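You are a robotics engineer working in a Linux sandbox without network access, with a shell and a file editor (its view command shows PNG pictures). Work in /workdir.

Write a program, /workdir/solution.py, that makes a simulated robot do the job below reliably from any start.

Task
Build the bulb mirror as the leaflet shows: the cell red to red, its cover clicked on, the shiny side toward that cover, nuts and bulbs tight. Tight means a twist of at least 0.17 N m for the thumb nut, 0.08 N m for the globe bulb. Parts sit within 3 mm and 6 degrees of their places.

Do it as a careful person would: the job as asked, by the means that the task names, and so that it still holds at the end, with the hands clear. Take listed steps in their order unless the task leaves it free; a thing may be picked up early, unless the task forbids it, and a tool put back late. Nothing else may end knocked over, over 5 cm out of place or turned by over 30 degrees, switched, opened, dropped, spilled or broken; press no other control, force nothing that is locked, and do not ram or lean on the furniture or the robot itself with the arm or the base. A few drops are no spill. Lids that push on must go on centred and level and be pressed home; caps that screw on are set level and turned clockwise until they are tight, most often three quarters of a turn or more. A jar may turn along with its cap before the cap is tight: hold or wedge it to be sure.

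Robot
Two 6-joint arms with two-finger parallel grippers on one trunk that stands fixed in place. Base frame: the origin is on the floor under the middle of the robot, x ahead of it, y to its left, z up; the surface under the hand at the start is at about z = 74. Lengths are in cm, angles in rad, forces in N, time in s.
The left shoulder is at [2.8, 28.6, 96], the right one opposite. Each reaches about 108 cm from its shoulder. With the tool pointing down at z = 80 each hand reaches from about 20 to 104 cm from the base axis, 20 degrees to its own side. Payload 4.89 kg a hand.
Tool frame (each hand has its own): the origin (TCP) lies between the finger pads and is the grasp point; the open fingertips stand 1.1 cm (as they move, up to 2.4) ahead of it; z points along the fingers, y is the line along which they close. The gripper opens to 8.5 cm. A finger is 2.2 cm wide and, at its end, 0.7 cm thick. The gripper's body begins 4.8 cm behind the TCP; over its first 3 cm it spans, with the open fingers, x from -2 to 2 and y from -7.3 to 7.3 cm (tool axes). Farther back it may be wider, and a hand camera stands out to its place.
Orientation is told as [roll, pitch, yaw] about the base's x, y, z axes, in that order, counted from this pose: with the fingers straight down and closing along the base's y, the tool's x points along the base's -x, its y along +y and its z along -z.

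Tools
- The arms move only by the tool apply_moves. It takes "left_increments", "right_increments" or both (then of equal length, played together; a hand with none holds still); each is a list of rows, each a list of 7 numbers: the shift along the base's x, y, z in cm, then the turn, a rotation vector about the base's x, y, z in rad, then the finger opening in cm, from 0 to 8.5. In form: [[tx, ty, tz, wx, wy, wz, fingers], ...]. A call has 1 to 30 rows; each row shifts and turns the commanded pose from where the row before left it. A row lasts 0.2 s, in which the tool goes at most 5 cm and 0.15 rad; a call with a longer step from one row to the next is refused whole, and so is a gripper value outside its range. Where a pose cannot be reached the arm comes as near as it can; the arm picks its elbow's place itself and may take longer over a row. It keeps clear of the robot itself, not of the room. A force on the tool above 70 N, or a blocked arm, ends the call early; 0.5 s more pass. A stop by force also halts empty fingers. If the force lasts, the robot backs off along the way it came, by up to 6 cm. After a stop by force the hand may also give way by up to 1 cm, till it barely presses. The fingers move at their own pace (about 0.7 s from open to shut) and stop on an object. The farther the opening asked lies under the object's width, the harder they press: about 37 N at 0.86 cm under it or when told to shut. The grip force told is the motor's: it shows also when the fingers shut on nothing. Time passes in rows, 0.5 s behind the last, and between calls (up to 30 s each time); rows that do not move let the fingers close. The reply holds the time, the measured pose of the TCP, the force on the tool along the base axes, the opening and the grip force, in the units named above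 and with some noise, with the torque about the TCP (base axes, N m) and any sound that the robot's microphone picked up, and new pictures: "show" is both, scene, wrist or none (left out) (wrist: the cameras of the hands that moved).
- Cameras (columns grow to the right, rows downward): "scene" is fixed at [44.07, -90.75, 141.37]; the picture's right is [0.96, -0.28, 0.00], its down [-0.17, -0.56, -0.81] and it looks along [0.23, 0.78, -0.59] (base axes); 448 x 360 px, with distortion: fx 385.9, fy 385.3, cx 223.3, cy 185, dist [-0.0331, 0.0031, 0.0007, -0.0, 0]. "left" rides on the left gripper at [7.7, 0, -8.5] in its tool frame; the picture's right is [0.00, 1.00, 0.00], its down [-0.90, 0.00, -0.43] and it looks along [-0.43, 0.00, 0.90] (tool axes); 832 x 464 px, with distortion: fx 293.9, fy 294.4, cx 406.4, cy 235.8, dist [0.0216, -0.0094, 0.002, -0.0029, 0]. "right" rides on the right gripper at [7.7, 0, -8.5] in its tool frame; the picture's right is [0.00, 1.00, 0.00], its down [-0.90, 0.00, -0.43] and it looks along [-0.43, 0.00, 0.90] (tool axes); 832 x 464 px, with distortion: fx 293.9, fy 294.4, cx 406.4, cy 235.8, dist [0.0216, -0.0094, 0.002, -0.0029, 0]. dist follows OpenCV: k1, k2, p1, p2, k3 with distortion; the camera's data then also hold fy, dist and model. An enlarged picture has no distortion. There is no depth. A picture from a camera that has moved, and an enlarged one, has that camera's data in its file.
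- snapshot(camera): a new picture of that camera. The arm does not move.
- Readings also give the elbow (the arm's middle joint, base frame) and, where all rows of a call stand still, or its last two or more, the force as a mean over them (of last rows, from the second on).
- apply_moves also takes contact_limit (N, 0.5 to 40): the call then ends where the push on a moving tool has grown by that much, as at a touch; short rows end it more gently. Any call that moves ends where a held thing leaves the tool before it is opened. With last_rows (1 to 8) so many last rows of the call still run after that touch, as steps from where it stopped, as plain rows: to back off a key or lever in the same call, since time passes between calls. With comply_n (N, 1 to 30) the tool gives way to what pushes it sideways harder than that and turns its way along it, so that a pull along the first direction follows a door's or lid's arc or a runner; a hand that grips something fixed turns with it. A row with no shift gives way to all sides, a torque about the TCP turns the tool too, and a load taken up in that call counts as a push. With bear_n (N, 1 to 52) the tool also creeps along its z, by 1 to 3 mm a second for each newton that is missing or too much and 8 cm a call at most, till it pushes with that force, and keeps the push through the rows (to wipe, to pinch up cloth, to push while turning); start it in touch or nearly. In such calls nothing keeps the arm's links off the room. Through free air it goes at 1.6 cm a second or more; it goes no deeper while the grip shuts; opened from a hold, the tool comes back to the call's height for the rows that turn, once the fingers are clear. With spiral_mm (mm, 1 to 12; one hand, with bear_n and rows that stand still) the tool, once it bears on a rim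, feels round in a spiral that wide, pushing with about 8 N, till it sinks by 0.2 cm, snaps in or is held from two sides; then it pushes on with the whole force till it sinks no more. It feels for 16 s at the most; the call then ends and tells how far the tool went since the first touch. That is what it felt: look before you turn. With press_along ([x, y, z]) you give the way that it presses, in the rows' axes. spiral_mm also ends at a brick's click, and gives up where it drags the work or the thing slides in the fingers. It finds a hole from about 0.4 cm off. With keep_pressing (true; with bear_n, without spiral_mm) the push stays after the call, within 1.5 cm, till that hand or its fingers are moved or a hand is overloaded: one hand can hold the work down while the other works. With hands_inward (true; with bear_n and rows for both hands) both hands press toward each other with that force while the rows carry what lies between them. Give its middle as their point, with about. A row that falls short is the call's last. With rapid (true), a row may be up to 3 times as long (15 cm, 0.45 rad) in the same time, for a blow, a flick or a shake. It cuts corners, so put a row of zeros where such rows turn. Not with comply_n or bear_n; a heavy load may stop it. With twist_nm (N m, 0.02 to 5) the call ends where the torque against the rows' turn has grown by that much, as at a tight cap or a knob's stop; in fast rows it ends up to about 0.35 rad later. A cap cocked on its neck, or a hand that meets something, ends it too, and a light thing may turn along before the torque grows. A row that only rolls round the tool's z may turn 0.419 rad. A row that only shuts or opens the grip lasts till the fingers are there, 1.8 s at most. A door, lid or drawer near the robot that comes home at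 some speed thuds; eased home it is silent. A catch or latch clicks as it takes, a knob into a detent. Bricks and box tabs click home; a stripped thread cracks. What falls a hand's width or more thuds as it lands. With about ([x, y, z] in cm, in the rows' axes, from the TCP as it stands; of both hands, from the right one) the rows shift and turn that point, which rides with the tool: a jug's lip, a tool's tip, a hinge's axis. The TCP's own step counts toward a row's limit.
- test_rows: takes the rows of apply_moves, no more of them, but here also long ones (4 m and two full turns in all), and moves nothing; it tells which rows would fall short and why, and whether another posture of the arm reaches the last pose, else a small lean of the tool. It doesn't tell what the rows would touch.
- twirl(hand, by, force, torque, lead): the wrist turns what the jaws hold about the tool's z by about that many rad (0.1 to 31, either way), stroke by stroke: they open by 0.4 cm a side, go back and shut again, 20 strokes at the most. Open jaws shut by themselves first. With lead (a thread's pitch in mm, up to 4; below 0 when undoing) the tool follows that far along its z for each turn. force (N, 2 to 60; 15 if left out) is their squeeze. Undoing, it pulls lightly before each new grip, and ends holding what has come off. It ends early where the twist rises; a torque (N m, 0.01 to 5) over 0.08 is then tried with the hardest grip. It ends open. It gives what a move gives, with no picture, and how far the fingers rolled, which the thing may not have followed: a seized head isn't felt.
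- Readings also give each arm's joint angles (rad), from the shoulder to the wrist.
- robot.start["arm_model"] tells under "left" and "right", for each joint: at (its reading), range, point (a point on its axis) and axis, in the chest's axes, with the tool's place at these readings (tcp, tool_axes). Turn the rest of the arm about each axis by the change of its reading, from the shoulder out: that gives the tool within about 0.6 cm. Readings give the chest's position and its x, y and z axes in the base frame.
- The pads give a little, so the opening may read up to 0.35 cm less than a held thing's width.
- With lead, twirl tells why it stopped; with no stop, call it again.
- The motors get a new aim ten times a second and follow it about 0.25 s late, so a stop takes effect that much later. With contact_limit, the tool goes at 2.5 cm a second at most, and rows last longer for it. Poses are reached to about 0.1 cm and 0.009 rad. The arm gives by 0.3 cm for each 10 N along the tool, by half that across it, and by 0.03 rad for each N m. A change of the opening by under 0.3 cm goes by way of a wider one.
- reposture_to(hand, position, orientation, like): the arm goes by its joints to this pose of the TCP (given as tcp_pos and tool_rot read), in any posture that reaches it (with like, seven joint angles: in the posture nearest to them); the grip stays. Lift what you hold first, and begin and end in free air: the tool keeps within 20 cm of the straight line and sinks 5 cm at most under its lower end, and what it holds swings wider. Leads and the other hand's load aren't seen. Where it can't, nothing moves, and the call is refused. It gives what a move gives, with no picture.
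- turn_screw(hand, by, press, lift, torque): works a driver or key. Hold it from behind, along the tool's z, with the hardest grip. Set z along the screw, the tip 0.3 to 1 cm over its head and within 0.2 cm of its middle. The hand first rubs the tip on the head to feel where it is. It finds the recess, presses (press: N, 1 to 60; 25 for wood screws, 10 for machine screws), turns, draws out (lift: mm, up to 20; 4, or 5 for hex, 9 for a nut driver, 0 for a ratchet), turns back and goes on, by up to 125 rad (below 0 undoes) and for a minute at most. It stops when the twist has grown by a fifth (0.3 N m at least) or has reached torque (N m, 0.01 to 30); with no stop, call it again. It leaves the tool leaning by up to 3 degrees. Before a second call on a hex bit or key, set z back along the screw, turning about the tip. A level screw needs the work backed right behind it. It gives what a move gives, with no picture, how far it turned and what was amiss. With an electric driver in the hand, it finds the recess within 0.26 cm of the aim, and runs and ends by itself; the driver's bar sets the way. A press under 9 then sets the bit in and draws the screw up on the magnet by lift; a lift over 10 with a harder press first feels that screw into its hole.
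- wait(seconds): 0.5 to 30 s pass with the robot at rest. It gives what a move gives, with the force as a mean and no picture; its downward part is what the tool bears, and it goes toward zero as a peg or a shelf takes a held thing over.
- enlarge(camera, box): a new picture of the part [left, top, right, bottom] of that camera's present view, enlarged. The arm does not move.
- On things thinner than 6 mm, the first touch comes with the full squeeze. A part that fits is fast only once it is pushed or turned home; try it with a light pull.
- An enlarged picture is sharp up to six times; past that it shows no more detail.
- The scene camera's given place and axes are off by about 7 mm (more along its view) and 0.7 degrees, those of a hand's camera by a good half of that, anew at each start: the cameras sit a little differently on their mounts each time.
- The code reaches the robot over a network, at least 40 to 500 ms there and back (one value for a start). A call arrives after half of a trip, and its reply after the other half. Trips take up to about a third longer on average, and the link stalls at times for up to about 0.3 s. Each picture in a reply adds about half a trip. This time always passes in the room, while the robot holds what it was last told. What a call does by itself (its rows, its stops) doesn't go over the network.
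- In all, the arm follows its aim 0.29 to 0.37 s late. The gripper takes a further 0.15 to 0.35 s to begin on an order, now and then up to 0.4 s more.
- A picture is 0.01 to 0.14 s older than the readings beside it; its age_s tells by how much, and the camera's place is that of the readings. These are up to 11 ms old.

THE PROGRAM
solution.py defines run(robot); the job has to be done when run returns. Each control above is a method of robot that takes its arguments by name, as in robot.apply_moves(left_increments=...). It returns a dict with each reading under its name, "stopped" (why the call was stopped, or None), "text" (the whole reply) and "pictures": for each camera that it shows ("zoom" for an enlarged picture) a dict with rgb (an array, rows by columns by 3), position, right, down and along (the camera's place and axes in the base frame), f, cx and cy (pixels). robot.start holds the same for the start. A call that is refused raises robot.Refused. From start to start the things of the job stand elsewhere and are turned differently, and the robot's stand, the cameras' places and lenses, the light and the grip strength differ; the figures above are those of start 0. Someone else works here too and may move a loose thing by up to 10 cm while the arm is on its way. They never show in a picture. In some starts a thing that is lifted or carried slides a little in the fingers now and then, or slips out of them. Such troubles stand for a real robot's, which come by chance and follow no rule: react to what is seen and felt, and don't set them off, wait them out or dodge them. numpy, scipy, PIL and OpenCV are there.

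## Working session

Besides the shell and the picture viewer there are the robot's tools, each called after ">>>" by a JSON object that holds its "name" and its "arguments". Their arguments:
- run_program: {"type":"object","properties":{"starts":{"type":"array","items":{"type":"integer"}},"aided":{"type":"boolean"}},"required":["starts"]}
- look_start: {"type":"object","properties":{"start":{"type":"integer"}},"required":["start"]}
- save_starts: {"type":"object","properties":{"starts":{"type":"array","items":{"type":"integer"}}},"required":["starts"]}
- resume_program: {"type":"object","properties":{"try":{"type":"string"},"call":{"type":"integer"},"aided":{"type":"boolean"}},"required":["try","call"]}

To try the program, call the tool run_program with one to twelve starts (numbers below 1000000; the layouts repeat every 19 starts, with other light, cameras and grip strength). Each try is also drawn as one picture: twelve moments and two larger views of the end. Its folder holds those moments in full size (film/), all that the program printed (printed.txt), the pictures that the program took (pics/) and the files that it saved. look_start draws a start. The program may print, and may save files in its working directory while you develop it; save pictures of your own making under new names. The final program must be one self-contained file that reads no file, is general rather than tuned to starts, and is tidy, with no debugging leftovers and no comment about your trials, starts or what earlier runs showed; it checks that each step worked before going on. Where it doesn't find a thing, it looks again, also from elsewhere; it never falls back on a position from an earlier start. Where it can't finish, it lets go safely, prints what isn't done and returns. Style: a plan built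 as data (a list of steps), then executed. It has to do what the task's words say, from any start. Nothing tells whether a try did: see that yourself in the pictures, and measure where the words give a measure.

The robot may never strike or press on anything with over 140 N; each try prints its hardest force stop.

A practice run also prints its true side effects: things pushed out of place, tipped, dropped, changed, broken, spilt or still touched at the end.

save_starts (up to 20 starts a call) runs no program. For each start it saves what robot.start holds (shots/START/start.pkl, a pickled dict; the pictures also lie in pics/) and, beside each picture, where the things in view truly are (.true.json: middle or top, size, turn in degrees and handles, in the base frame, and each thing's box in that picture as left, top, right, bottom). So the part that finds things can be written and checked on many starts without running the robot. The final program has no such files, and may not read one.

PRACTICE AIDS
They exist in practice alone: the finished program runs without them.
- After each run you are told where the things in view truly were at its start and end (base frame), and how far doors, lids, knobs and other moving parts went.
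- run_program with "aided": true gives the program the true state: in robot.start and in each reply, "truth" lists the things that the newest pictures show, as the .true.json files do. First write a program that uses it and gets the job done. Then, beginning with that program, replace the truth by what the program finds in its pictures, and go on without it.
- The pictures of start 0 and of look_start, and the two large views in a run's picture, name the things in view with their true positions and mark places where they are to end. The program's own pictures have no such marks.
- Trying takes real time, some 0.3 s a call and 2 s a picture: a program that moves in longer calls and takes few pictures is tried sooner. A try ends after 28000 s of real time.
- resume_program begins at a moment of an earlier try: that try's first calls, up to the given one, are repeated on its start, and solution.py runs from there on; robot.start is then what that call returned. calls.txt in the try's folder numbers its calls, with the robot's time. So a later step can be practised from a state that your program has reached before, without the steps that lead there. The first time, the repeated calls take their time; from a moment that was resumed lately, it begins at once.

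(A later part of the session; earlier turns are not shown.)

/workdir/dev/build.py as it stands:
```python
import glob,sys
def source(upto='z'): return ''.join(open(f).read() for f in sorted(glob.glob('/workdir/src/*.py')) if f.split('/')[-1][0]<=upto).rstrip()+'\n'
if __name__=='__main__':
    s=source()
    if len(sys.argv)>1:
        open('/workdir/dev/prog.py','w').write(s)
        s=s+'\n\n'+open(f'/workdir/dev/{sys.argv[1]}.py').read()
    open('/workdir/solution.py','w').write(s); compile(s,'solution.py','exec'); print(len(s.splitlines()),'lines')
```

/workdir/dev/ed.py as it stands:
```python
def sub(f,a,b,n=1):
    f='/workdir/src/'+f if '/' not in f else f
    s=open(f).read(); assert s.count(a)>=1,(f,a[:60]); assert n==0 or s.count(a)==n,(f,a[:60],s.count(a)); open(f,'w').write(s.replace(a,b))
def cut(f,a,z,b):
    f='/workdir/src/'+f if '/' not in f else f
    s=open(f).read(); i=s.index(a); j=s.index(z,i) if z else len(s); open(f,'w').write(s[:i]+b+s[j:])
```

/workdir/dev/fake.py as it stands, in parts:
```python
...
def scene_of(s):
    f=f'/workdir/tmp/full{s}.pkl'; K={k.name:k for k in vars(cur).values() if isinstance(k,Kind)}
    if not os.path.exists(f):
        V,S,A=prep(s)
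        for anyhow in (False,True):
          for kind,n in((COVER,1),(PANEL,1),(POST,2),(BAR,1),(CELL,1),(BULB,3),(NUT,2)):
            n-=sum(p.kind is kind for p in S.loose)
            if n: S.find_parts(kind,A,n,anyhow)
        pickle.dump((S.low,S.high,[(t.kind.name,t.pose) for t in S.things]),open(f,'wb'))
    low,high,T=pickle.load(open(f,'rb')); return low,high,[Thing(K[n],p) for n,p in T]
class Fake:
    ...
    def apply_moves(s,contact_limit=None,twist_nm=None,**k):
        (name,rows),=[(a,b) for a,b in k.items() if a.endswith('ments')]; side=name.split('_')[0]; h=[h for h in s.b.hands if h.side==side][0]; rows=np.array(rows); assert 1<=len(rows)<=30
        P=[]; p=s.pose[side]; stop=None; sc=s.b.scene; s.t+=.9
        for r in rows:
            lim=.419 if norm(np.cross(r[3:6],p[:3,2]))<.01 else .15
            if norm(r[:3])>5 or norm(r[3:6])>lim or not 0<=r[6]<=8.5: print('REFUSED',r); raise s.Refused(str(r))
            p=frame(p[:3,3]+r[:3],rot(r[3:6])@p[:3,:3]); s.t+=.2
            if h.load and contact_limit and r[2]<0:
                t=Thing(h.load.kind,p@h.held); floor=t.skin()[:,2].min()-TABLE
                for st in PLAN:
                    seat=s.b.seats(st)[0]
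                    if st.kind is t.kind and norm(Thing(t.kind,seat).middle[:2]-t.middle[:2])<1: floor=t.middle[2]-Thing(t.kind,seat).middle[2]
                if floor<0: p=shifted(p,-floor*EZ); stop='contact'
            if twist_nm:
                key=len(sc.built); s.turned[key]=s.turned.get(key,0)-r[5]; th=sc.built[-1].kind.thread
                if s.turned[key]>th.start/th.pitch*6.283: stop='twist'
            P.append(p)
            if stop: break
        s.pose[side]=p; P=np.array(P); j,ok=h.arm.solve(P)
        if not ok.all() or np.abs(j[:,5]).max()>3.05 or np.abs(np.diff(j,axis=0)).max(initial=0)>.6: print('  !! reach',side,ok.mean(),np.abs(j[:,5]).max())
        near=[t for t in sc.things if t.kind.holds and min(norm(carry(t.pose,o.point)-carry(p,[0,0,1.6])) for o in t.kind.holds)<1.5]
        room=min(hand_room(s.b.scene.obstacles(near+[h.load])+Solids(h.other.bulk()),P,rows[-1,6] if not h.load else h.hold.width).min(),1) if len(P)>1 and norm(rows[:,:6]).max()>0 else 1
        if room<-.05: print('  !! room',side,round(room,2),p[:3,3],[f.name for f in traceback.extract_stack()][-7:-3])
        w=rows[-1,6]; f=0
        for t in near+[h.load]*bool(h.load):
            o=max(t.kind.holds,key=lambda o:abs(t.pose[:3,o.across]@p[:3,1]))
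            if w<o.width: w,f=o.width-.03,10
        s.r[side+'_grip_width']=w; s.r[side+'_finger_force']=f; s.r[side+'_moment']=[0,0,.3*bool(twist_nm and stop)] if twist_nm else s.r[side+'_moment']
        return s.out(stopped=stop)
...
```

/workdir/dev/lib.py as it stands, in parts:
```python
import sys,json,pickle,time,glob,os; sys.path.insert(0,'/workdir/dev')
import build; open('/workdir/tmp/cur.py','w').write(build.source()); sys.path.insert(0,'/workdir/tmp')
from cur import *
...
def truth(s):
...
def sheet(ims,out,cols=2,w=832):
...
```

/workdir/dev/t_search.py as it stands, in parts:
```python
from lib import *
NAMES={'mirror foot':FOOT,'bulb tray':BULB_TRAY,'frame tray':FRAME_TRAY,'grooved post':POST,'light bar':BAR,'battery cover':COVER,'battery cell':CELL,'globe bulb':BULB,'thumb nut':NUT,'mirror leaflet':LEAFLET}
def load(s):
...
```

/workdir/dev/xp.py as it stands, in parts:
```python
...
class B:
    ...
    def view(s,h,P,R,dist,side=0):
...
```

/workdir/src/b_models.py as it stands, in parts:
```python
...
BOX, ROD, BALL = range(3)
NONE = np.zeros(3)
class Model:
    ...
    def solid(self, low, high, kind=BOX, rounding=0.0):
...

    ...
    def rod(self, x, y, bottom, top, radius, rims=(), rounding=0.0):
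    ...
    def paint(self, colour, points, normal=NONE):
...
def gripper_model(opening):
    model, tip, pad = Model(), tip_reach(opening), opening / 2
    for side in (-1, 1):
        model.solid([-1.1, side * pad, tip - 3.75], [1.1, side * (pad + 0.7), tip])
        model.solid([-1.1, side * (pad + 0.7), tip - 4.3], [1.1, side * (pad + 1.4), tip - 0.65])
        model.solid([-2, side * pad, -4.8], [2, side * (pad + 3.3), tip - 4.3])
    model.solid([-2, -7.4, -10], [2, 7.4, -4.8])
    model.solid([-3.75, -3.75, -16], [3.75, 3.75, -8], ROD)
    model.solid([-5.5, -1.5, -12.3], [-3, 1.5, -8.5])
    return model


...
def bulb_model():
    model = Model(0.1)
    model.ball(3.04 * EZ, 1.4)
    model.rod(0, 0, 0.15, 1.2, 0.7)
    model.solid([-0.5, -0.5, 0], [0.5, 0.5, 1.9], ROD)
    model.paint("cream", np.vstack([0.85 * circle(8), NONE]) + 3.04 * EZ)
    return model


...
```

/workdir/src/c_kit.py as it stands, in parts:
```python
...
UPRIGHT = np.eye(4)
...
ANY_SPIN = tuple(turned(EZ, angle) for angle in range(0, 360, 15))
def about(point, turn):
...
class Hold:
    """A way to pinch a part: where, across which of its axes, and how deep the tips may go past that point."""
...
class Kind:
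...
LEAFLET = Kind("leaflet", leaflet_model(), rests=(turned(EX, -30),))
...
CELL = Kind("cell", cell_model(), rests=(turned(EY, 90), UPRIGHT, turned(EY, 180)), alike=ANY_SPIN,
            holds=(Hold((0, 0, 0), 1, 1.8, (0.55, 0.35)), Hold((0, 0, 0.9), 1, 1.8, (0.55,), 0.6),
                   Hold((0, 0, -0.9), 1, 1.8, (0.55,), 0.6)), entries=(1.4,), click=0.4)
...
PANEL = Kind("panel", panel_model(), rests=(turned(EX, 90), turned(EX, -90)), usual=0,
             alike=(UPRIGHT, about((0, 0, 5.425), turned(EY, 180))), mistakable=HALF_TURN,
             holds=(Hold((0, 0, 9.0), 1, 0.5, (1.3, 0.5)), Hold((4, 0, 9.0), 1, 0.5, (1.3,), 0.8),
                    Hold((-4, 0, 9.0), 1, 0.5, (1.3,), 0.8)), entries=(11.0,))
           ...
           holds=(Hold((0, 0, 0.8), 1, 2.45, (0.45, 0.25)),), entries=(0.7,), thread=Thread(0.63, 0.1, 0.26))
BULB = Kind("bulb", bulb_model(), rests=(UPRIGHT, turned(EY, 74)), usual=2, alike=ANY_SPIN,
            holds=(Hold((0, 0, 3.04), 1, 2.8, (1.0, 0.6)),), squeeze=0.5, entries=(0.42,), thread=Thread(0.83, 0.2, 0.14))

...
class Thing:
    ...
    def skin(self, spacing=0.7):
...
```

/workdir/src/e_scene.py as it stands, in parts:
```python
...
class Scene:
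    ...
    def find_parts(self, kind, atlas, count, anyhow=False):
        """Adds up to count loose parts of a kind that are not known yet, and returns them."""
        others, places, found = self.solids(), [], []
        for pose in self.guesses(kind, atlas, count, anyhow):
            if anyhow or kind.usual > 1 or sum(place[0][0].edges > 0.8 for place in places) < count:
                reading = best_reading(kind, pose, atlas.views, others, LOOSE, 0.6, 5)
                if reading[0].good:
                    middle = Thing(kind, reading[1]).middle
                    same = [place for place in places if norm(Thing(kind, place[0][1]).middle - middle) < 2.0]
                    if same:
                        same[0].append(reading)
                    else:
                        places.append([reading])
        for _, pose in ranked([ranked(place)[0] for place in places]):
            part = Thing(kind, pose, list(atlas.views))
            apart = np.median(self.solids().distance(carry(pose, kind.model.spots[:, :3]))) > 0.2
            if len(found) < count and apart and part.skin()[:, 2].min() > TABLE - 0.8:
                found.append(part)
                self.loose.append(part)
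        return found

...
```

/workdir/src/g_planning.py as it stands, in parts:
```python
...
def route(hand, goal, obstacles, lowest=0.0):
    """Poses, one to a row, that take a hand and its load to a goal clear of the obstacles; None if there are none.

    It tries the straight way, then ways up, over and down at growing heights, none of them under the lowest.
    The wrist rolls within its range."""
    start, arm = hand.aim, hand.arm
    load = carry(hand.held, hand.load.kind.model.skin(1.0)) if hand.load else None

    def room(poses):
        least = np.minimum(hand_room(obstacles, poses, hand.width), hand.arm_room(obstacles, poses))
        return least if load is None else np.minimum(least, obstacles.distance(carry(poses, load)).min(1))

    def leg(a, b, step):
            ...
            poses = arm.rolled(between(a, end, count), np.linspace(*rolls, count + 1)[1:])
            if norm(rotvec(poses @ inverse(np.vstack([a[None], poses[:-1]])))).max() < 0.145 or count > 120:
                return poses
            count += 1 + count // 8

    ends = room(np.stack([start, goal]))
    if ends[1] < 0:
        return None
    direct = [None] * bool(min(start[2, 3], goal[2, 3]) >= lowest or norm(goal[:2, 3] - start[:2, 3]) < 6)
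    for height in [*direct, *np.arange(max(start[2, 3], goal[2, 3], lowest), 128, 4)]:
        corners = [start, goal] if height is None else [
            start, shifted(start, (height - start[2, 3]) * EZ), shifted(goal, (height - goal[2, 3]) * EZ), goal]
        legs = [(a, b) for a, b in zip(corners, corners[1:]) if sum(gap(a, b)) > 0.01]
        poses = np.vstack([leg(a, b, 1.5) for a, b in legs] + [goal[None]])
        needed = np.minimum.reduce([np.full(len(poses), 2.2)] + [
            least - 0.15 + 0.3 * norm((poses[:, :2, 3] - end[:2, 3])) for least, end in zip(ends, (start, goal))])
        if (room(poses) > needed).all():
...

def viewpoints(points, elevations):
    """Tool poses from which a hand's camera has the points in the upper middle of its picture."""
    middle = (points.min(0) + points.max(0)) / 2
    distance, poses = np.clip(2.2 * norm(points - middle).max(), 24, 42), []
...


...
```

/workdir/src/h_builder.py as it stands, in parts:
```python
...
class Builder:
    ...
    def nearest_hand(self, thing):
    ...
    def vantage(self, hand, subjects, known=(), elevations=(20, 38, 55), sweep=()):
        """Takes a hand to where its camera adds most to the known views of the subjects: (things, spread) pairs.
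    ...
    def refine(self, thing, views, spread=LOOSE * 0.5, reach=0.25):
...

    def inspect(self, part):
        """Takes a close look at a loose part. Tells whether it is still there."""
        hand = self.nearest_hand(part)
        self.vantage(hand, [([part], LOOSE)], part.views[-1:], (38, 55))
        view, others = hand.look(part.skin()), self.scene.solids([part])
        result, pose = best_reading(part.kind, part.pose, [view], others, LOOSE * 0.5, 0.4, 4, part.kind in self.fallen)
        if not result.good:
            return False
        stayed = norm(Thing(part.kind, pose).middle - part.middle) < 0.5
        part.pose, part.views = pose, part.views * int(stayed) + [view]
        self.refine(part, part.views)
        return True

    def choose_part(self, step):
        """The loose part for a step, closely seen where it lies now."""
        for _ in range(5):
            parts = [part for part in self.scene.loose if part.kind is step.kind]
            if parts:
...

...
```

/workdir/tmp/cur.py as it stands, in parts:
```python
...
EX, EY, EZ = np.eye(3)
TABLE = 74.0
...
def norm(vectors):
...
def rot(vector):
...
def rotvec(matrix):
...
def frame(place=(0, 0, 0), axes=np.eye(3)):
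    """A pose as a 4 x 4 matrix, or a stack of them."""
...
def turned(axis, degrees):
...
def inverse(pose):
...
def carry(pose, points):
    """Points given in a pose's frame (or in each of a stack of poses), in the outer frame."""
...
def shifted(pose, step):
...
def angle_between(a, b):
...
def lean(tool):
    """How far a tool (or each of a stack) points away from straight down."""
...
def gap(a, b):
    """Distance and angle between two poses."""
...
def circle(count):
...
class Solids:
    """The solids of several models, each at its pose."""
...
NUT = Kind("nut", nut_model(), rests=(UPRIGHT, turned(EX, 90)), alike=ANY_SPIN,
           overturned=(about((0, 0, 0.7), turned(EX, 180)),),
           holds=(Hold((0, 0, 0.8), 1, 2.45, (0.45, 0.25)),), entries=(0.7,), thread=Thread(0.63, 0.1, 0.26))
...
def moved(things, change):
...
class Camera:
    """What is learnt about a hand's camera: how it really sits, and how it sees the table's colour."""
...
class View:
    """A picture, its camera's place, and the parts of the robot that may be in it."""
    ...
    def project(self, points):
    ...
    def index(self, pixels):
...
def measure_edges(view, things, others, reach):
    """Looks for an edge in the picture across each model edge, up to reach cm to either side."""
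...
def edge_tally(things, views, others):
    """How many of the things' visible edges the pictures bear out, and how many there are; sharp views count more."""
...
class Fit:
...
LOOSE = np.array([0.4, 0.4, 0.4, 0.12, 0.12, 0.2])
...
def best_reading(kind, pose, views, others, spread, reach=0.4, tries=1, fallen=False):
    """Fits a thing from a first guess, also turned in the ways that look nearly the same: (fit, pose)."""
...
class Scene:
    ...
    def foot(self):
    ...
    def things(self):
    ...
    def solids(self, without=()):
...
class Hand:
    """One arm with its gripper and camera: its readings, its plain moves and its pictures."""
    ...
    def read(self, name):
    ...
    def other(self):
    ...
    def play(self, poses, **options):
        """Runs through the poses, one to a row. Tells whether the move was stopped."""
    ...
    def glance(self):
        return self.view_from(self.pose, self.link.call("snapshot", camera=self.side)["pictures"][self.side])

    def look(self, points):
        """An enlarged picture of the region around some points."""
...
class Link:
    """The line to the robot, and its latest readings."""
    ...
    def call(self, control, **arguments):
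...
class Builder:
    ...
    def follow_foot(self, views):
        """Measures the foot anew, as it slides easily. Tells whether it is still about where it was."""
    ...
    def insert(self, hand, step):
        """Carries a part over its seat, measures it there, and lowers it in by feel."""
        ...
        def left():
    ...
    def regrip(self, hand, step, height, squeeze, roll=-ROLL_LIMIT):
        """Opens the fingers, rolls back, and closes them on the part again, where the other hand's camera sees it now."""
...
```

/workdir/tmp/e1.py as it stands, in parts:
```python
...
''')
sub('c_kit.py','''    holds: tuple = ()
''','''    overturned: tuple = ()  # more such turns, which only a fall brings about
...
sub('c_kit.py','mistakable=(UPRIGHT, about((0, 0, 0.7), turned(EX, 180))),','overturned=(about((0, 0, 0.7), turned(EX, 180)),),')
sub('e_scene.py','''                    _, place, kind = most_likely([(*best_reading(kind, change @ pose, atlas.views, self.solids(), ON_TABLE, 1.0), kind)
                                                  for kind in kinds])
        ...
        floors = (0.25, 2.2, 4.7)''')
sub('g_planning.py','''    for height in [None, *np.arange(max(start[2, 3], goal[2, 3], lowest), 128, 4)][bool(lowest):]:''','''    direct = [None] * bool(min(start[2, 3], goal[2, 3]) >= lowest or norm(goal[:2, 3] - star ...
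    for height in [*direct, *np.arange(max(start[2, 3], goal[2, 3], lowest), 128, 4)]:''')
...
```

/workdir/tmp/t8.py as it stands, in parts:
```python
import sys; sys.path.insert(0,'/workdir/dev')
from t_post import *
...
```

View /workdir/tmp/a.png

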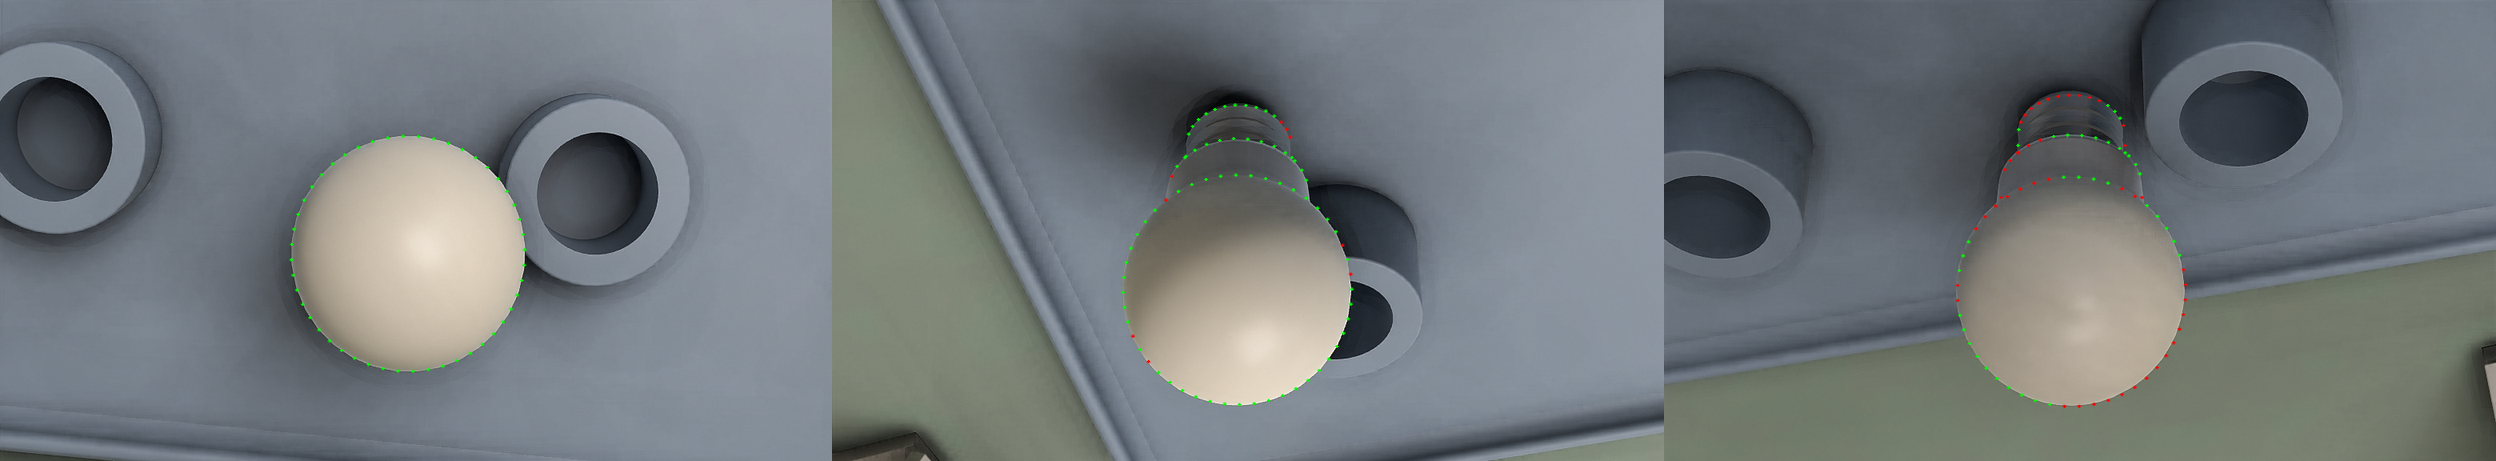

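```bash
cd /workdir; cat > tmp/e2.py <<'E'
import sys; sys.path.insert(0,'/workdir/dev')
from ed import *
cut('b_models.py','    model.rod(0, 0, 0.15, 1.2, 0.7)','    return model','''    model.rod(0, 0, 1.24, 2.0, 0.9, [-1])
    model.rod(0, 0, 0.3, 1.24, 0.7, [-1])
    model.solid([-0.4, -0.4, 0], [0.4, 0.4, 0.3], ROD)
    model.paint("cream", np.vstack([0.85 * circle(8), NONE]) + 3.04 * EZ)
    model.paint("cream", [(0, 0, 1.5), (0, 0, 1.8)])
''')
sub('c_kit.py','BULB = Kind("bulb", bulb_model(), rests=(UPRIGHT, turned(EY, 74)), usual=2, alike=ANY_SPIN,','BULB = Kind("bulb", bulb_model(), rests=(UPRIGHT, turned(EY, 75)), usual=2, alike=ANY_SPIN,')
sub('e_scene.py','''                if reading[0].good:
                    middle = Thing(kind, reading[1]).middle
                    same = [place for place in places if norm(Thing(kind, place[0][1]).middle - middle) < 2.0]
''','''                part = Thing(kind, reading[1])
                if reading[0].good and part.skin()[:, 2].min() > TABLE - 0.8:
                    same = [place for place in places if norm(Thing(kind, place[0][1]).middle - part.middle) < 2.0]
''')
sub('e_scene.py',' and apart and part.skin()[:, 2].min() > TABLE - 0.8:',' and apart:')
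cut('g_planning.py','    direct = [None]','def viewpoints','''    top = max(start[2, 3], goal[2, 3])
    direct = [None] * bool(min(start[2, 3], goal[2, 3]) >= lowest or norm(goal[:2, 3] - start[:2, 3]) < 6)
    heights = [*direct, *(max(top, lowest) + np.array([0, 1.5, 3, 6, 10, 15, 20]))]
    for clearance, height in [*product([2.2], heights), *product([1.0], [*heights[:4], None, *(top + np.arange(0, 9, 2))])]:
        corners = [start, goal] if height is None else [
            start, shifted(start, (height - start[2, 3]) * EZ), shifted(goal, (height - goal[2, 3]) * EZ), goal]
        legs = [(a, b) for a, b in zip(corners, corners[1:]) if sum(gap(a, b)) > 0.01]
        poses = np.vstack([leg(a, b, 1.5) for a, b in legs] + [goal[None]])
        needed = np.minimum.reduce([np.full(len(poses), clearance)] + [
            least - 0.15 * (2.2 / clearance) + 0.14 * clearance * norm(poses[:, :2, 3] - end[:2, 3])
            for least, end in zip(ends, (start, goal))])
        if (room(poses) > needed).all():
            pace = clearance * (1.4 if hand.load else 2.0)
            return np.vstack([np.vstack([leg(a, b, pace), b[None]]) for a, b in legs] + [goal[None]])
    return None


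''')
sub('g_planning.py','''    It tries the straight way, then ways up, over and down at growing heights, none of them under the lowest.
    The wrist rolls within its range."""''','''    It tries the straight way and ways up, over and down: first with ample room and not under the lowest height, then
    slower ones with less. The wrist rolls within its range."""''')
sub('/workdir/dev/fake.py',"    if not os.path.exists(f):\n","""    if not os.path.exists(f'/workdir/runs/009_start{s}'):
        NAMES['mirror panel']=PANEL; T=[]
        for u in truth(s):
            k=NAMES[u['name']]; c=np.array(u['centre']); R=turned(EZ,u['yaw'])
            if k is LEAFLET: t=Thing(k,frame(c)@R@frame([0,-9.65,-13.3])@turned(EX,-30))
            else:
                t=Thing(k,R@k.rests[0] if k is CELL else R); sk=t.skin(); t.pose=shifted(t.pose,c-(sk.min(0)+sk.max(0))/2)
            T.append(t)
        x=min(t.skin()[:,0].min() for t in T)-3; return np.array([x,-70.]),np.array([x+82,70.]),T
    if not os.path.exists(f):
""")
E
python tmp/e2.py; export OMP_NUM_THREADS=1 OPENBLAS_NUM_THREADS=1; rm tmp/full8.pkl tmp/full13.pkl; (python dev/fake.py 0 > tmp/f0.txt 2>&1 &); python tmp/t8.py | head -40; python dev/fake.py prep 8 13;  cat tmp/f0.txt
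```

```text
  0.79 [ 43.  -23.5] 0 -> [ 43.09 -23.78  76.87] 0 tilt 5 e0.82 c0.99 m45
  0.65 [ 60.  -27.5] 0 -> [ 59.67 -27.03  77.36] 0 tilt 3 e0.78 c0.98 m89
  0.61 [ 80.  -33.5] 0 -> [ 80.61 -34.34  75.65] 2 tilt 16 e0.66 c0.98 m53
  0.33 [ 81.5 -35. ] 0 -> [ 80.29 -34.86  76.12] 0 tilt 9 e0.36 c0.77 m30
  0.26 [ 43.  -25.5] 0 -> [ 43.61 -24.88  76.6 ] 0 tilt 6 e0.38 c0.55 m21
  0.24 [ 60.  -25.5] 0 -> [ 60.28 -26.33  76.06] 1 tilt 6 e0.47 c0.47 m37
  0.21 [ 75.  -12.5] 0 -> [ 75.61 -12.17  76.62] 0 tilt 8 e0.47 c0.71 m38

  0.82 [ 80.5 -34.5] 156 -> [ 80.85 -34.35  75.54] 164 tilt 63 e0.72 c0.99 m67
  0.67 [ 43. -24.] -168 -> [ 43.3  -23.39  76.03] -174 tilt 62 e0.54 c0.78 m39
  0.51 [ 60. -28.] -24 -> [ 60.14 -27.61  75.95] -14 tilt 63 e0.45 c0.64 m67
  0.42 [ 82.5 -34. ] -108 -> [ 80.93 -34.18  75.52] -143 tilt 56 e0.57 c0.91 m58
  0.33 [ 60. -26.] -24 -> [ 60.22 -26.37  76.06] -23 tilt 56 e0.40 c0.45 m57
  0.30 [ 76. -13.] -36 -> [ 76.79 -13.    75.92] -18 tilt 60 e0.65 c0.57 m62
  0.28 [ 96. -28.] 72 -> [ 96.49 -27.31  75.33] 75 tilt 76 e0.09 c0.15 m4

[[0.12 0.03 0.27]]
[[0.12 0.02 0.14]]
[[0.13 0.03 0.25]]
[[0.11 0.02 0.27]]
[[0.12 0.03 0.39]]
  0.79 [ 43. -24.] 0 -> [ 43.19 -23.99  76.81] 0 tilt 5 e0.84 c0.96 m46
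  0.68 [ 52.  -17.5] 0 -> [ 52.1  -17.49  77.26] 0 tilt 2 e0.80 c0.96 m89
  0.48 [48.5 -6. ] 0 -> [47.91 -6.49 76.45] 0 tilt 12 e0.58 c0.81 m37
  0.22 [48.5 -8. ] 0 -> [49.14 -7.27 76.31] -1 tilt 14 e0.52 c0.60 m32
  0.21 [ 52.  -19.5] 0 -> [ 52.26 -19.07  76.86] 0 tilt 6 e0.42 c0.39 m39
  0.19 [ 76.5 -11.5] 0 -> [ 76.83 -11.21  75.84] 1 tilt 5 e0.59 c0.69 m32
  0.17 [50.5  9. ] 0 -> [50.83  9.35 77.15] -1 tilt 11 e0.50 c0.25 m57

  0.70 [48.5 -6.5] 60 -> [48.25 -6.87 75.79] 65 tilt 56 e0.62 c0.91 m42
  0.70 [ 43.5 -24. ] 108 -> [ 43.41 -23.85  76.02] 105 tilt 70 e0.55 c0.86 m36
  0.50 [ 52.5 -18.5] 156 -> [ 52.62 -17.78  75.96] 151 tilt 57 e0.57 c0.59 m81
  0.37 [ 43.5 -26. ] 36 -> [ 43.32 -25.41  75.39] 76 tilt 53 e0.45 c0.58 m27
  0.32 [ 52.5 -16.5] 156 -> [ 52.52 -16.7   76.01] 159 tilt 62 e0.36 c0.49 m57
  0.29 [51.   9.5] 24 -> [51.15  9.7  75.24] 28 tilt 71 e0.50 c0.30 m67
  0.26 [ 76.5 -11.5] -168 -> [ 77.23 -11.3   75.06] -168 tilt 75 e0.80 c0.81 m22

8 15 
13 15  bulb 0.9
===== 0 15
  grasp cell right cost 0.76 hold0 open 3.3 lean 0.02/0.00 4.2s t=81 calls 40 pics 19 cpu 9
  grasp cover right cost 0.25 hold0 open 4.8 lean 0.03/0.00 2.7s t=133 calls 65 pics 25 cpu 16
  grasp post right cost 1.14 hold0 open 3.5 lean 0.00/0.00 3.6s t=186 calls 91 pics 31 cpu 23
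  grasp post left cost 0.59 hold0 open 3.5 lean 0.00/0.00 0.7s t=255 calls 117 pics 37 cpu 30
  grasp panel left cost 0.75 hold0 open 2.0 lean 0.17/0.17 0.8s t=321 calls 143 pics 43 cpu 34
  grasp light bar left cost 0.86 hold1 open 4.5 lean 0.28/0.00 3.1s t=375 calls 168 pics 49 cpu 41
  !! room left -0.82 [71.36 38.64 77.05] ['fetch', 'take_hold', 'grip', 'rest']
At the light bar: the fingers did not close on the light bar as they should.
  grasp light bar left cost 0.86 hold1 open 4.5 lean 0.28/0.00 2.2s t=391 calls 178 pics 51 cpu 43
  !! room left -0.82 [71.36 38.64 77.05] ['fetch', 'take_hold', 'grip', 'rest']
At the light bar: the fingers did not close on the light bar as they should.
  grasp light bar left cost 0.86 hold1 open 4.5 lean 0.28/0.00 2.3s t=407 calls 188 pics 53 cpu 46
  !! room left -0.82 [71.36 38.64 77.05] ['fetch', 'take_hold', 'grip', 'rest']
At the light bar: the fingers did not close on the light bar as they should.
  grasp light bar left cost 0.86 hold1 open 4.5 lean 0.28/0.00 2.3s t=423 calls 198 pics 55 cpu 49
  !! room left -0.82 [71.36 38.64 77.05] ['fetch', 'take_hold', 'grip', 'rest']
At the light bar: the fingers did not close on the light bar as they should.
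  grasp light bar left cost 0.86 hold1 open 4.5 lean 0.28/0.00 2.3s t=439 calls 208 pics 57 cpu 52
  !! room left -0.82 [71.36 38.64 77.05] ['fetch', 'take_hold', 'grip', 'rest']
At the light bar: the fingers did not close on the light bar as they should.
  grasp light bar left cost 0.86 hold1 open 4.5 lean 0.28/0.00 2.6s t=455 calls 218 pics 59 cpu 56
  !! room left -0.82 [71.36 38.64 77.05] ['fetch', 'take_hold', 'grip', 'rest']
At the light bar: the fingers did not close on the light bar as they should.
Stopped: the light bar did not succeed. Not done: the light bar; the first nut; the second nut; the middle bulb; the second bulb; the third bulb.
end t=474 calls 227 pics 60 cpu 56
```

```bash
cd /workdir; cat > tmp/e3.py <<'E'
import sys; sys.path.insert(0,'/workdir/dev')
from ed import *
sub('c_kit.py','''            holds=(Hold((0, 0, 3.04), 1, 2.8''','''            overturned=tuple(about((0, 0, 3.04), turned(axis, angle)) for angle in (30, 60) for axis in circle(angle // 5)),
            holds=(Hold((0, 0, 3.04), 1, 2.8''')
cut('h_builder.py','    def inspect(self, part):','    def choose_part','''    def inspect(self, part):
        """Takes a close look at a loose part, or two if it has fallen over. Tells whether it is still there."""
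        hand, kind, others = self.nearest_hand(part), part.kind, self.scene.solids([part])
        fallen = bool(kind.overturned) and (kind in self.fallen or part.pose[2, 2] < 0.9)
        views = []
        for _ in range(1 + fallen):
            self.vantage(hand, [([part], LOOSE)], views or part.views[-1:], (38, 55))
            views.append(hand.look(part.skin()))
        result, pose = best_reading(kind, part.pose, views, others, LOOSE * 0.5, 0.4, 4, fallen)
        if not result.good:
            return False
        stayed = norm(Thing(kind, pose).middle - part.middle) < 0.5
        part.pose, part.views = pose, part.views * int(stayed) + views
        self.refine(part, part.views)
        return True

''')
sub('/workdir/dev/fake.py',"min(norm(carry(t.pose,o.point)-carry(p,[0,0,1.6])) for o in t.kind.holds)<1.5]","min(norm(carry(t.pose@a,o.point)-carry(p,[0,0,1.6])) for o in t.kind.holds for a in t.kind.alike[:2])<1.5]")
E
python tmp/e3.py; export OMP_NUM_THREADS=1 OPENBLAS_NUM_THREADS=1; (python dev/fake.py 8 > tmp/f1.txt 2>&1 &); python dev/fake.py 0; sleep 10;  cat tmp/f1.txt
```

```text
===== 0 15
  grasp cell right cost 0.76 hold0 open 3.3 lean 0.02/0.00 4.0s t=81 calls 40 pics 19 cpu 7
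end t=133 calls 65 pics 25 cpu 10
Traceback (most recent call last):
  File "/workdir/dev/fake.py", line 81, in test
    try: run(robot)
         ~~~^^^^^^^
  File "/workdir/tmp/cur.py", line 1986, in run
    builder.perform(step)
    ~~~~~~~~~~~~~~~^^^^^^
  File "/workdir/tmp/cur.py", line 1966, in perform
    hand, part = self.persist(step.name, lambda: self.put_in(step))
                 ~~~~~~~~~~~~^^^^^^^^^^^^^^^^^^^^^^^^^^^^^^^^^^^^^^
  File "/workdir/tmp/cur.py", line 1955, in persist
    return action()
  File "/workdir/tmp/cur.py", line 1966, in <lambda>
    hand, part = self.persist(step.name, lambda: self.put_in(step))
                                                 ~~~~~~~~~~~^^^^^^
  File "/workdir/tmp/cur.py", line 1866, in put_in
    part = hand.load if hand else self.choose_part(step)
                                  ~~~~~~~~~~~~~~~~^^^^^^
  File "/workdir/tmp/cur.py", line 1631, in choose_part
    if self.inspect(part):
       ~~~~~~~~~~~~^^^^^^
  File "/workdir/tmp/cur.py", line 1617, in inspect
    result, pose = best_reading(kind, part.pose, views, others, LOOSE * 0.5, 0.4, 4, fallen)
                   ~~~~~~~~~~~~^^^^^^^^^^^^^^^^^^^^^^^^^^^^^^^^^^^^^^^^^^^^^^^^^^^^^^^^^^^^^
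  File "/workdir/tmp/cur.py", line 916, in best_reading
    found, turns = [], kind.mistakable + kind.overturned * fallen
                                         ~~~~~~~~~~~~~~~~^~~~~~~~
TypeError: can't multiply sequence by non-int of type 'numpy.bool'
===== 8 15
  grasp cell right cost 0.86 hold0 open 3.3 lean 0.00/0.00 5.2s t=84 calls 39 pics 19 cpu 8
end t=138 calls 64 pics 25 cpu 11Traceback (most recent call last):
  File "/workdir/dev/fake.py", line 81, in test
    try: run(robot)
         ~~~^^^^^^^
  File "/workdir/tmp/cur.py", line 1986, in run
    builder.perform(step)
    ~~~~~~~~~~~~~~~^^^^^^
  File "/workdir/tmp/cur.py", line 1966, in perform
    hand, part = self.persist(step.name, lambda: self.put_in(step))
                 ~~~~~~~~~~~~^^^^^^^^^^^^^^^^^^^^^^^^^^^^^^^^^^^^^^
  File "/workdir/tmp/cur.py", line 1955, in persist
    return action()
  File "/workdir/tmp/cur.py", line 1966, in <lambda>
    hand, part = self.persist(step.name, lambda: self.put_in(step))
                                                 ~~~~~~~~~~~^^^^^^
  File "/workdir/tmp/cur.py", line 1866, in put_in
    part = hand.load if hand else self.choose_part(step)
                                  ~~~~~~~~~~~~~~~~^^^^^^
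  File "/workdir/tmp/cur.py", line 1631, in choose_part
    if self.inspect(part):
       ~~~~~~~~~~~~^^^^^^
  File "/workdir/tmp/cur.py", line 1617, in inspect
    result, pose = best_reading(kind, part.pose, views, others, LOOSE * 0.5, 0.4, 4, fallen)
                   ~~~~~~~~~~~~^^^^^^^^^^^^^^^^^^^^^^^^^^^^^^^^^^^^^^^^^^^^^^^^^^^^^^^^^^^^^
  File "/workdir/tmp/cur.py", line 916, in best_reading
    found, turns = [], kind.mistakable + kind.overturned * fallen
                                         ~~~~~~~~~~~~~~~~^~~~~~~~
TypeError: can't multiply sequence by non-int of type 'numpy.bool'
```

```bash
cd /workdir; python - <<'E'
import sys; sys.path.insert(0,'/workdir/dev')
from ed import *
sub('h_builder.py','fallen = bool(kind.overturned) and (kind in self.fallen or part.pose[2, 2] < 0.9)','fallen = bool(kind.overturned and (kind in self.fallen or part.pose[2, 2] < 0.9))')
sub('/workdir/dev/lib.py',"import build; open('/workdir/tmp/cur.py','w').write(build.source()); sys.path.insert(0,'/workdir/tmp')","import build; open(f'/workdir/tmp/cur{os.getpid()}','w').write(build.source()); os.replace(f'/workdir/tmp/cur{os.getpid()}','/workdir/tmp/cur.py'); sys.path.insert(0,'/workdir/tmp')")
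E
cat > dev/dbg.py <<'E'
# ================================================================ development wrapper
import sys as _sys, pickle as _pickle, time as _time, traceback as _tb, os as _os, builtins as _bi
cv2.setNumThreads(1)
np.set_printoptions(precision=2, suppress=True, linewidth=250)
_D = type('D', (), dict(log=None, n=0, pic=0, dump=0, link=None, truth=[], b=None))
_KINDS = {k.name: k for k in list(globals().values()) if isinstance(k, Kind)}
_NAMES = {'foot': 'mirror foot', 'post': 'grooved post', 'cover': 'battery cover', 'cell': 'battery cell', 'bulb': 'globe bulb', 'nut': 'thumb nut', 'panel': 'mirror panel', 'leaflet': 'mirror leaflet'}
def _log(*a): _bi.print(*a, file=_D.log, flush=True)
def print(*a):
    _log('###', *a)
    if not str(a[0]).startswith('Done'): _bi.print(f"[{_D.n}]", str(a[0])[:200])
def _where():
    return '>'.join([f.name for f in _tb.extract_stack() if not f.name.startswith(('_', '<')) and f.name not in ('run', 'perform', 'persist', 'play', 'call', 'prepare', 'put_in')][-3:])
class _P(_pickle.Pickler):
    def persistent_id(s, o):
        if isinstance(o, Kind): return ('kind', o.name)
        if isinstance(o, Hold): return ('hold', o.point, o.across, o.width, o.depths, o.cost)
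        if isinstance(o, Thing): return ('thing', id(o), o.kind.name, o.pose)
        if isinstance(o, View): return ('view', o.file, o.told, o.camera.correction, o.camera.table_tone, o.focal, o.centre, o.distortion, vars(o.robot), o.side)
        if isinstance(o, Solids): return ('solids', vars(o))
        if isinstance(o, Fit): return ('fit', vars(o))
def _dump(o):
    _D.dump += 1
    with open(f'dump/{_D.dump}.pkl', 'wb') as f: _P(f).dump(o)
    return _D.dump
_call = Link.call
def _lcall(s, control, **a):
    _D.n += 1
    r = _call(s, control, **a)
    if r.get('truth'): _D.truth = r['truth']['things'] if isinstance(r['truth'], dict) else r['truth']
    side = a.get('camera') or next((k.split('_')[0] for k in a if k.endswith('ments')), 'right')
    if control in ('snapshot', 'enlarge'):
        _log(f"{_D.n} t{r['time_s']:.0f} {side[0]} {control} {a.get('box', '')} {_where()}")
    else:
        g = lambda k: r[f'{side}_{k}']
        h = [h for h in s.hands if h.side == side][0]
        _log(f"{_D.n} t{r['time_s']:.0f} {side[0]} {len(a.get(side + '_increments', []))}r { {k: v for k, v in a.items() if not k.endswith('ments')} or ''} {g('tcp_pos')} e{gap(h.pose, h.aim)[0]:.2f}/{gap(h.pose, h.aim)[1]:.3f} F{g('force')} M{g('moment')} w{g('grip_width')}/{g('finger_force')} j{g('joint angles')[6]} {_where()} {str(r['stopped'] or '')[:110]} {r.get('heard') or ''}")
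    return r
Link.call = _lcall
_vf = Hand.view_from
def _view_from(s, pose, picture=None, robot=None):
    v = _vf(s, pose, picture, robot); v.side = s.side; v.file = None
    if picture is not None:
        v.file = _os.path.abspath(f'dump/v{_D.n}.png'); cv2.imwrite(v.file, v.rgb[..., ::-1], [cv2.IMWRITE_PNG_COMPRESSION, 1])
    return v
Hand.view_from = _view_from
def _err(t):
    m = t.kind.model.solids; lo, hi = (m[:, 1:4] - m[:, 4:7]).min(0), (m[:, 1:4] + m[:, 4:7]).max(0); c = carry(t.pose, (lo + hi) / 2)
    tr = min([u for u in _D.truth if u['name'] == _NAMES.get(t.kind.name, t.kind.name)], key=lambda u: norm(u['centre'] - c), default=None)
    o = f"at {c} yaw {np.degrees(np.arctan2(t.pose[1, 0], t.pose[0, 0])):.1f} tilt {np.degrees(angle_between(t.pose[:3, 2], EZ)):.1f}"
    return o + (f" TRUE d{tr['centre'] - c} yaw {tr['yaw']} tilt {tr['tilt']}" if tr else '')
_fit = fit
def fit(things, views, others, pivot, spread, reach=0.4, tries=1):
    r = _fit(things, views, others, pivot, spread, reach, tries); w = _where()
    if 'find_' not in w:
        k = _dump(dict(things=things, views=views, others=others, pivot=pivot, spread=spread, reach=reach, tries=tries, result=r))
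        t = moved(things, r.change)[0]
        _log(f"  FIT{k} {t.kind.name} {len(views)}v e{r.edges:.2f}({r.shown:.0f}) c{r.colour:.2f} moved {norm(t.middle - things[0].middle):.2f}/{np.degrees(norm(rotvec(r.change))):.1f} {_err(t)} {w}")
    return r
_cal = calibrate
def calibrate(foot, views, others, reaches):
    k = _dump(dict(things=[foot], views=views, others=others)); _cal(foot, views, others, reaches)
    _log(f"  CAL{k}", _err(foot), [(h.camera.correction[:3, 3], rotvec(h.camera.correction) * 100) for h in _D.b.hands], np.array([np.divide(*edge_tally([foot], [v], others)) for v in views]))
_fp = Builder.find_parts
def _find_parts(s, atlas):
    k = _dump(dict(views=atlas.views, low=s.scene.low, high=s.scene.high, furniture=s.scene.furniture, built=s.scene.built, missing=s.missing)); t0 = _time.process_time(); _fp(s, atlas)
    _log(f"  SURVEY{k} {_time.process_time() - t0:.0f}s")
    for t in s.scene.things: _log('    ', t.kind.name, _err(t))
Builder.find_parts = _find_parts
_pg = plan_grasp
def plan_grasp(scene, hands, part, targets, rise):
    g = _pg(scene, hands, part, targets, rise)
    k = _dump(dict(things=scene.things, low=scene.low, high=scene.high, part=part, targets=targets, rise=rise))
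    _log(f'  GRASP{k} {part.kind.name}', g and f'{g.hand.side} cost {g.cost:.2f} hold{part.kind.holds.index(g.hold)} open {g.opening:.1f} lean {lean(part.pose @ g.tool):.2f}/{lean(g.target @ g.tool):.2f}')
    return g
plan_grasp.__name__ = '_pg'
_si = Builder.slide_in
def _slide_in(s, hand, kind, left):
    _log(f'  IN {kind.name} left {left():.2f}', _err(hand.load), 'rel', carry(inverse(s.scene.foot.pose), hand.load.pose[:3, 3])); r = _si(s, hand, kind, left); _log(f'  IN {kind.name} -> {r} left {left():.2f}'); return r
Builder.slide_in = _slide_in
_bi_init = Builder.__init__
def _binit(s, robot): _bi_init(s, robot); _D.b = s
Builder.__init__ = _binit
if _os.path.exists('/workdir/dev/hook.py'): exec(open('/workdir/dev/hook.py').read())
_run = run
def run(robot):
    _D.log = open('log.txt', 'w'); _os.makedirs('dump', exist_ok=True); t0 = _time.time()
    try: _run(robot)
    except Exception:
        _log(_tb.format_exc()); _bi.print(_tb.format_exc()[-900:])
    _bi.print(f"calls {_D.n} robot {_D.b.link.reading['time_s']:.0f}s real {_time.time() - t0:.0f}s cpu {_time.process_time():.0f}s built {len(_D.b.scene.built)}")
E
cat > dev/hook.py <<'E'
def _tighten(s, hand, step, height):
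    s.regrip(hand, step, height, step.kind.squeeze, -1.5)
    limit = 0.4 if step.kind is NUT else 0.2
    for k in range(70):
        hand.play([hand.aim @ frame(axes=rot(0.04 * EZ))])
        m = [hand.read('moment')[2]]
        for _ in range(2 * int(m[0] > 0.04)):
            s.link.call('wait', seconds=0.5); m.append(hand.read('moment')[2])
        _log(f'  TIGHT {step.kind.name} {0.04 * (k + 1):.2f} {np.mean(m):.3f}', np.array(m))
        if np.mean(m) > limit or 'crack' in s.link.sounds: break
    s.follow_foot([hand.other.look(s.scene.foot.skin())])
Builder.tighten = _tighten
E
cat > dev/und.py <<'E'
"load dumps of a run with the current source"
from lib import *
import cur
KINDS={k.name:k for k in vars(cur).values() if isinstance(k,Kind)}
class U(pickle.Unpickler):
    def persistent_load(s,p):
        c=s.__dict__.setdefault('c',{})
        if p[0]=='kind': return KINDS[p[1]]
        if p[0]=='hold': return Hold(*p[1:])
        if p[0]=='thing': return c.setdefault(p[1],Thing(KINDS[p[2]],p[3]))
        if p[0]=='solids': o=Solids([]); vars(o).update(p[1]); return o
        if p[0]=='fit': return Fit(**p[1])
        v=View.__new__(View); v.file,v.told=p[1:3]; v.camera=c.setdefault(p[9],Camera(p[3],p[4])); v.focal,v.centre,v.distortion=p[5:8]; v.robot=Solids([]); vars(v.robot).update(p[8])
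        v.rgb=cv2.imread(v.file)[...,::-1]; v.size=np.array(v.rgb.shape[1::-1]); v.cache={}; v.side=p[9]; return v
def rundir(r): return glob.glob(f'/workdir/runs/{r}')[0]
def und(r,k): return U(open(f'{rundir(r)}/dump/{k}.pkl','rb')).load()
def draw(view,things,others):
    im=np.ascontiguousarray(view.rgb[...,::-1]).copy(); e=measure_edges(view,things,others,.1)
    for u,ok in zip(view.project(e.points),e.matched): cv2.circle(im,tuple(int(a) for a in np.round(u*8)),12,(0,255,0) if ok else (0,0,255),-1,cv2.LINE_AA,3)
    h,w=im.shape[:2]; k=min(464/h,832/w); im=cv2.resize(im,None,fx=k,fy=k,interpolation=cv2.INTER_AREA); return np.pad(im,((0,464-im.shape[0]),(0,832-im.shape[1]),(0,0)))
if __name__=='__main__':
    ims=[]
    for k in sys.argv[2:]:
        d=und(sys.argv[1],k); T=moved(d['things'],d['result'].change) if 'result' in d else d['things']
        ims+=[draw(v,T,d['others']) for v in (d['views'][-2:] if 'result' in d else d['views'])]
    sheet(ims,'/workdir/tmp/a.png',2 if len(ims)<7 else 3,832 if len(ims)<7 else 600)
E
export OMP_NUM_THREADS=1 OPENBLAS_NUM_THREADS=1; (python dev/fake.py 8 > tmp/f1.txt 2>&1 &); python dev/fake.py 0; sleep 10;  cat tmp/f1.txt
```

```text
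===== 0 15
  grasp cell right cost 0.76 hold0 open 3.3 lean 0.02/0.00 3.3s t=81 calls 40 pics 19 cpu 6
  grasp cover right cost 0.25 hold0 open 4.8 lean 0.03/0.00 1.9s t=133 calls 65 pics 25 cpu 11
  grasp post right cost 1.14 hold0 open 3.5 lean 0.00/0.00 2.7s t=186 calls 91 pics 31 cpu 16
  grasp post left cost 0.59 hold0 open 3.5 lean 0.00/0.00 0.6s t=255 calls 117 pics 37 cpu 21
  grasp panel left cost 0.75 hold0 open 2.0 lean 0.17/0.17 0.7s t=321 calls 143 pics 43 cpu 24
  grasp light bar left cost 0.86 hold1 open 4.5 lean 0.28/0.00 3.0s t=375 calls 168 pics 49 cpu 30
  grasp nut right cost 0.98 hold0 open 4.0 lean 0.15/0.17 2.6s t=419 calls 192 pics 55 cpu 35
  !! room right -0.29 [ 81.82 -16.54  91.7 ] ['tighten', 'regrip', 'grip', 'rest']
  grasp nut right cost 0.14 hold0 open 4.0 lean 0.07/0.00 3.4s t=581 calls 272 pics 72 cpu 45
  !! room right -0.29 [78.85  3.24 91.7 ] ['tighten', 'regrip', 'grip', 'rest']
  grasp bulb right cost 0.62 hold0 open 4.3 lean 0.13/0.00 19.7s t=743 calls 352 pics 89 cpu 71
  grasp bulb right cost 0.40 hold0 open 4.3 lean 0.05/0.00 15.7s t=876 calls 420 pics 104 cpu 92
  grasp bulb right cost 0.30 hold0 open 4.3 lean 0.14/0.00 3.3s t=1008 calls 488 pics 119 cpu 101
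end t=1154 calls 559 pics 133 cpu 107
===== 8 15
  grasp cell right cost 0.86 hold0 open 3.3 lean 0.00/0.00 4.6s t=84 calls 39 pics 19 cpu 7
  grasp cover right cost 0.42 hold0 open 4.8 lean 0.10/0.00 2.6s t=138 calls 64 pics 25 cpu 12
  grasp post left cost 0.60 hold0 open 3.5 lean 0.00/0.00 1.1s t=196 calls 90 pics 31 cpu 16
  grasp post left cost 0.48 hold0 open 3.5 lean 0.01/0.00 0.6s t=251 calls 114 pics 37 cpu 19
  grasp panel left cost 0.18 hold0 open 2.0 lean 0.00/0.00 0.6s t=312 calls 139 pics 43 cpu 22
  grasp light bar left cost 0.45 hold0 open 4.5 lean 0.08/0.00 2.9s t=367 calls 165 pics 49 cpu 28
  grasp nut right cost 0.55 hold0 open 4.0 lean 0.08/0.00 3.0s t=410 calls 189 pics 55 cpu 34
  !! room right -0.29 [69.13 -8.78 91.7 ] ['tighten', 'regrip', 'grip', 'rest']
  grasp nut right cost 0.11 hold0 open 4.0 lean 0.07/0.00 3.4s t=571 calls 268 pics 72 cpu 44
  !! room right -0.29 [63.95 10.54 91.7 ] ['tighten', 'regrip', 'grip', 'rest']
  grasp bulb right cost 0.23 hold0 open 4.3 lean 0.05/0.00 11.2s t=739 calls 349 pics 89 cpu 61
  grasp bulb right cost 0.33 hold0 open 4.3 lean 0.09/0.00 4.8s t=876 calls 417 pics 104 cpu 72
  grasp bulb right cost 1.47 hold0 open 4.3 lean 0.57/0.52 1.7s t=1014 calls 486 pics 120 cpu 80
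  !! reach right 0.5 0.8477415928143466
  !! reach right 0.0 0.8335108297678735
end t=1155 calls 555 pics 134 cpu 86
```

```bash
cd /workdir; cat >> dev/hook.py <<'E'
_pr = print
def print(*a):
    _pr(*a)
    if not str(a[0]).startswith('Done'):
        _D.bad = getattr(_D, 'bad', 0) + 1
        if _D.bad > 9: raise RuntimeError('too many troubles')
E
python dev/build.py dbg; export OMP_NUM_THREADS=1 OPENBLAS_NUM_THREADS=1; (nice -n 19 python dev/fake.py 1 2 3 4 5 6 7 9 10 11 12 13 14 15 16 17 18 > tmp/f1.txt 2>&1 &)
```

```text
2084 lines
```

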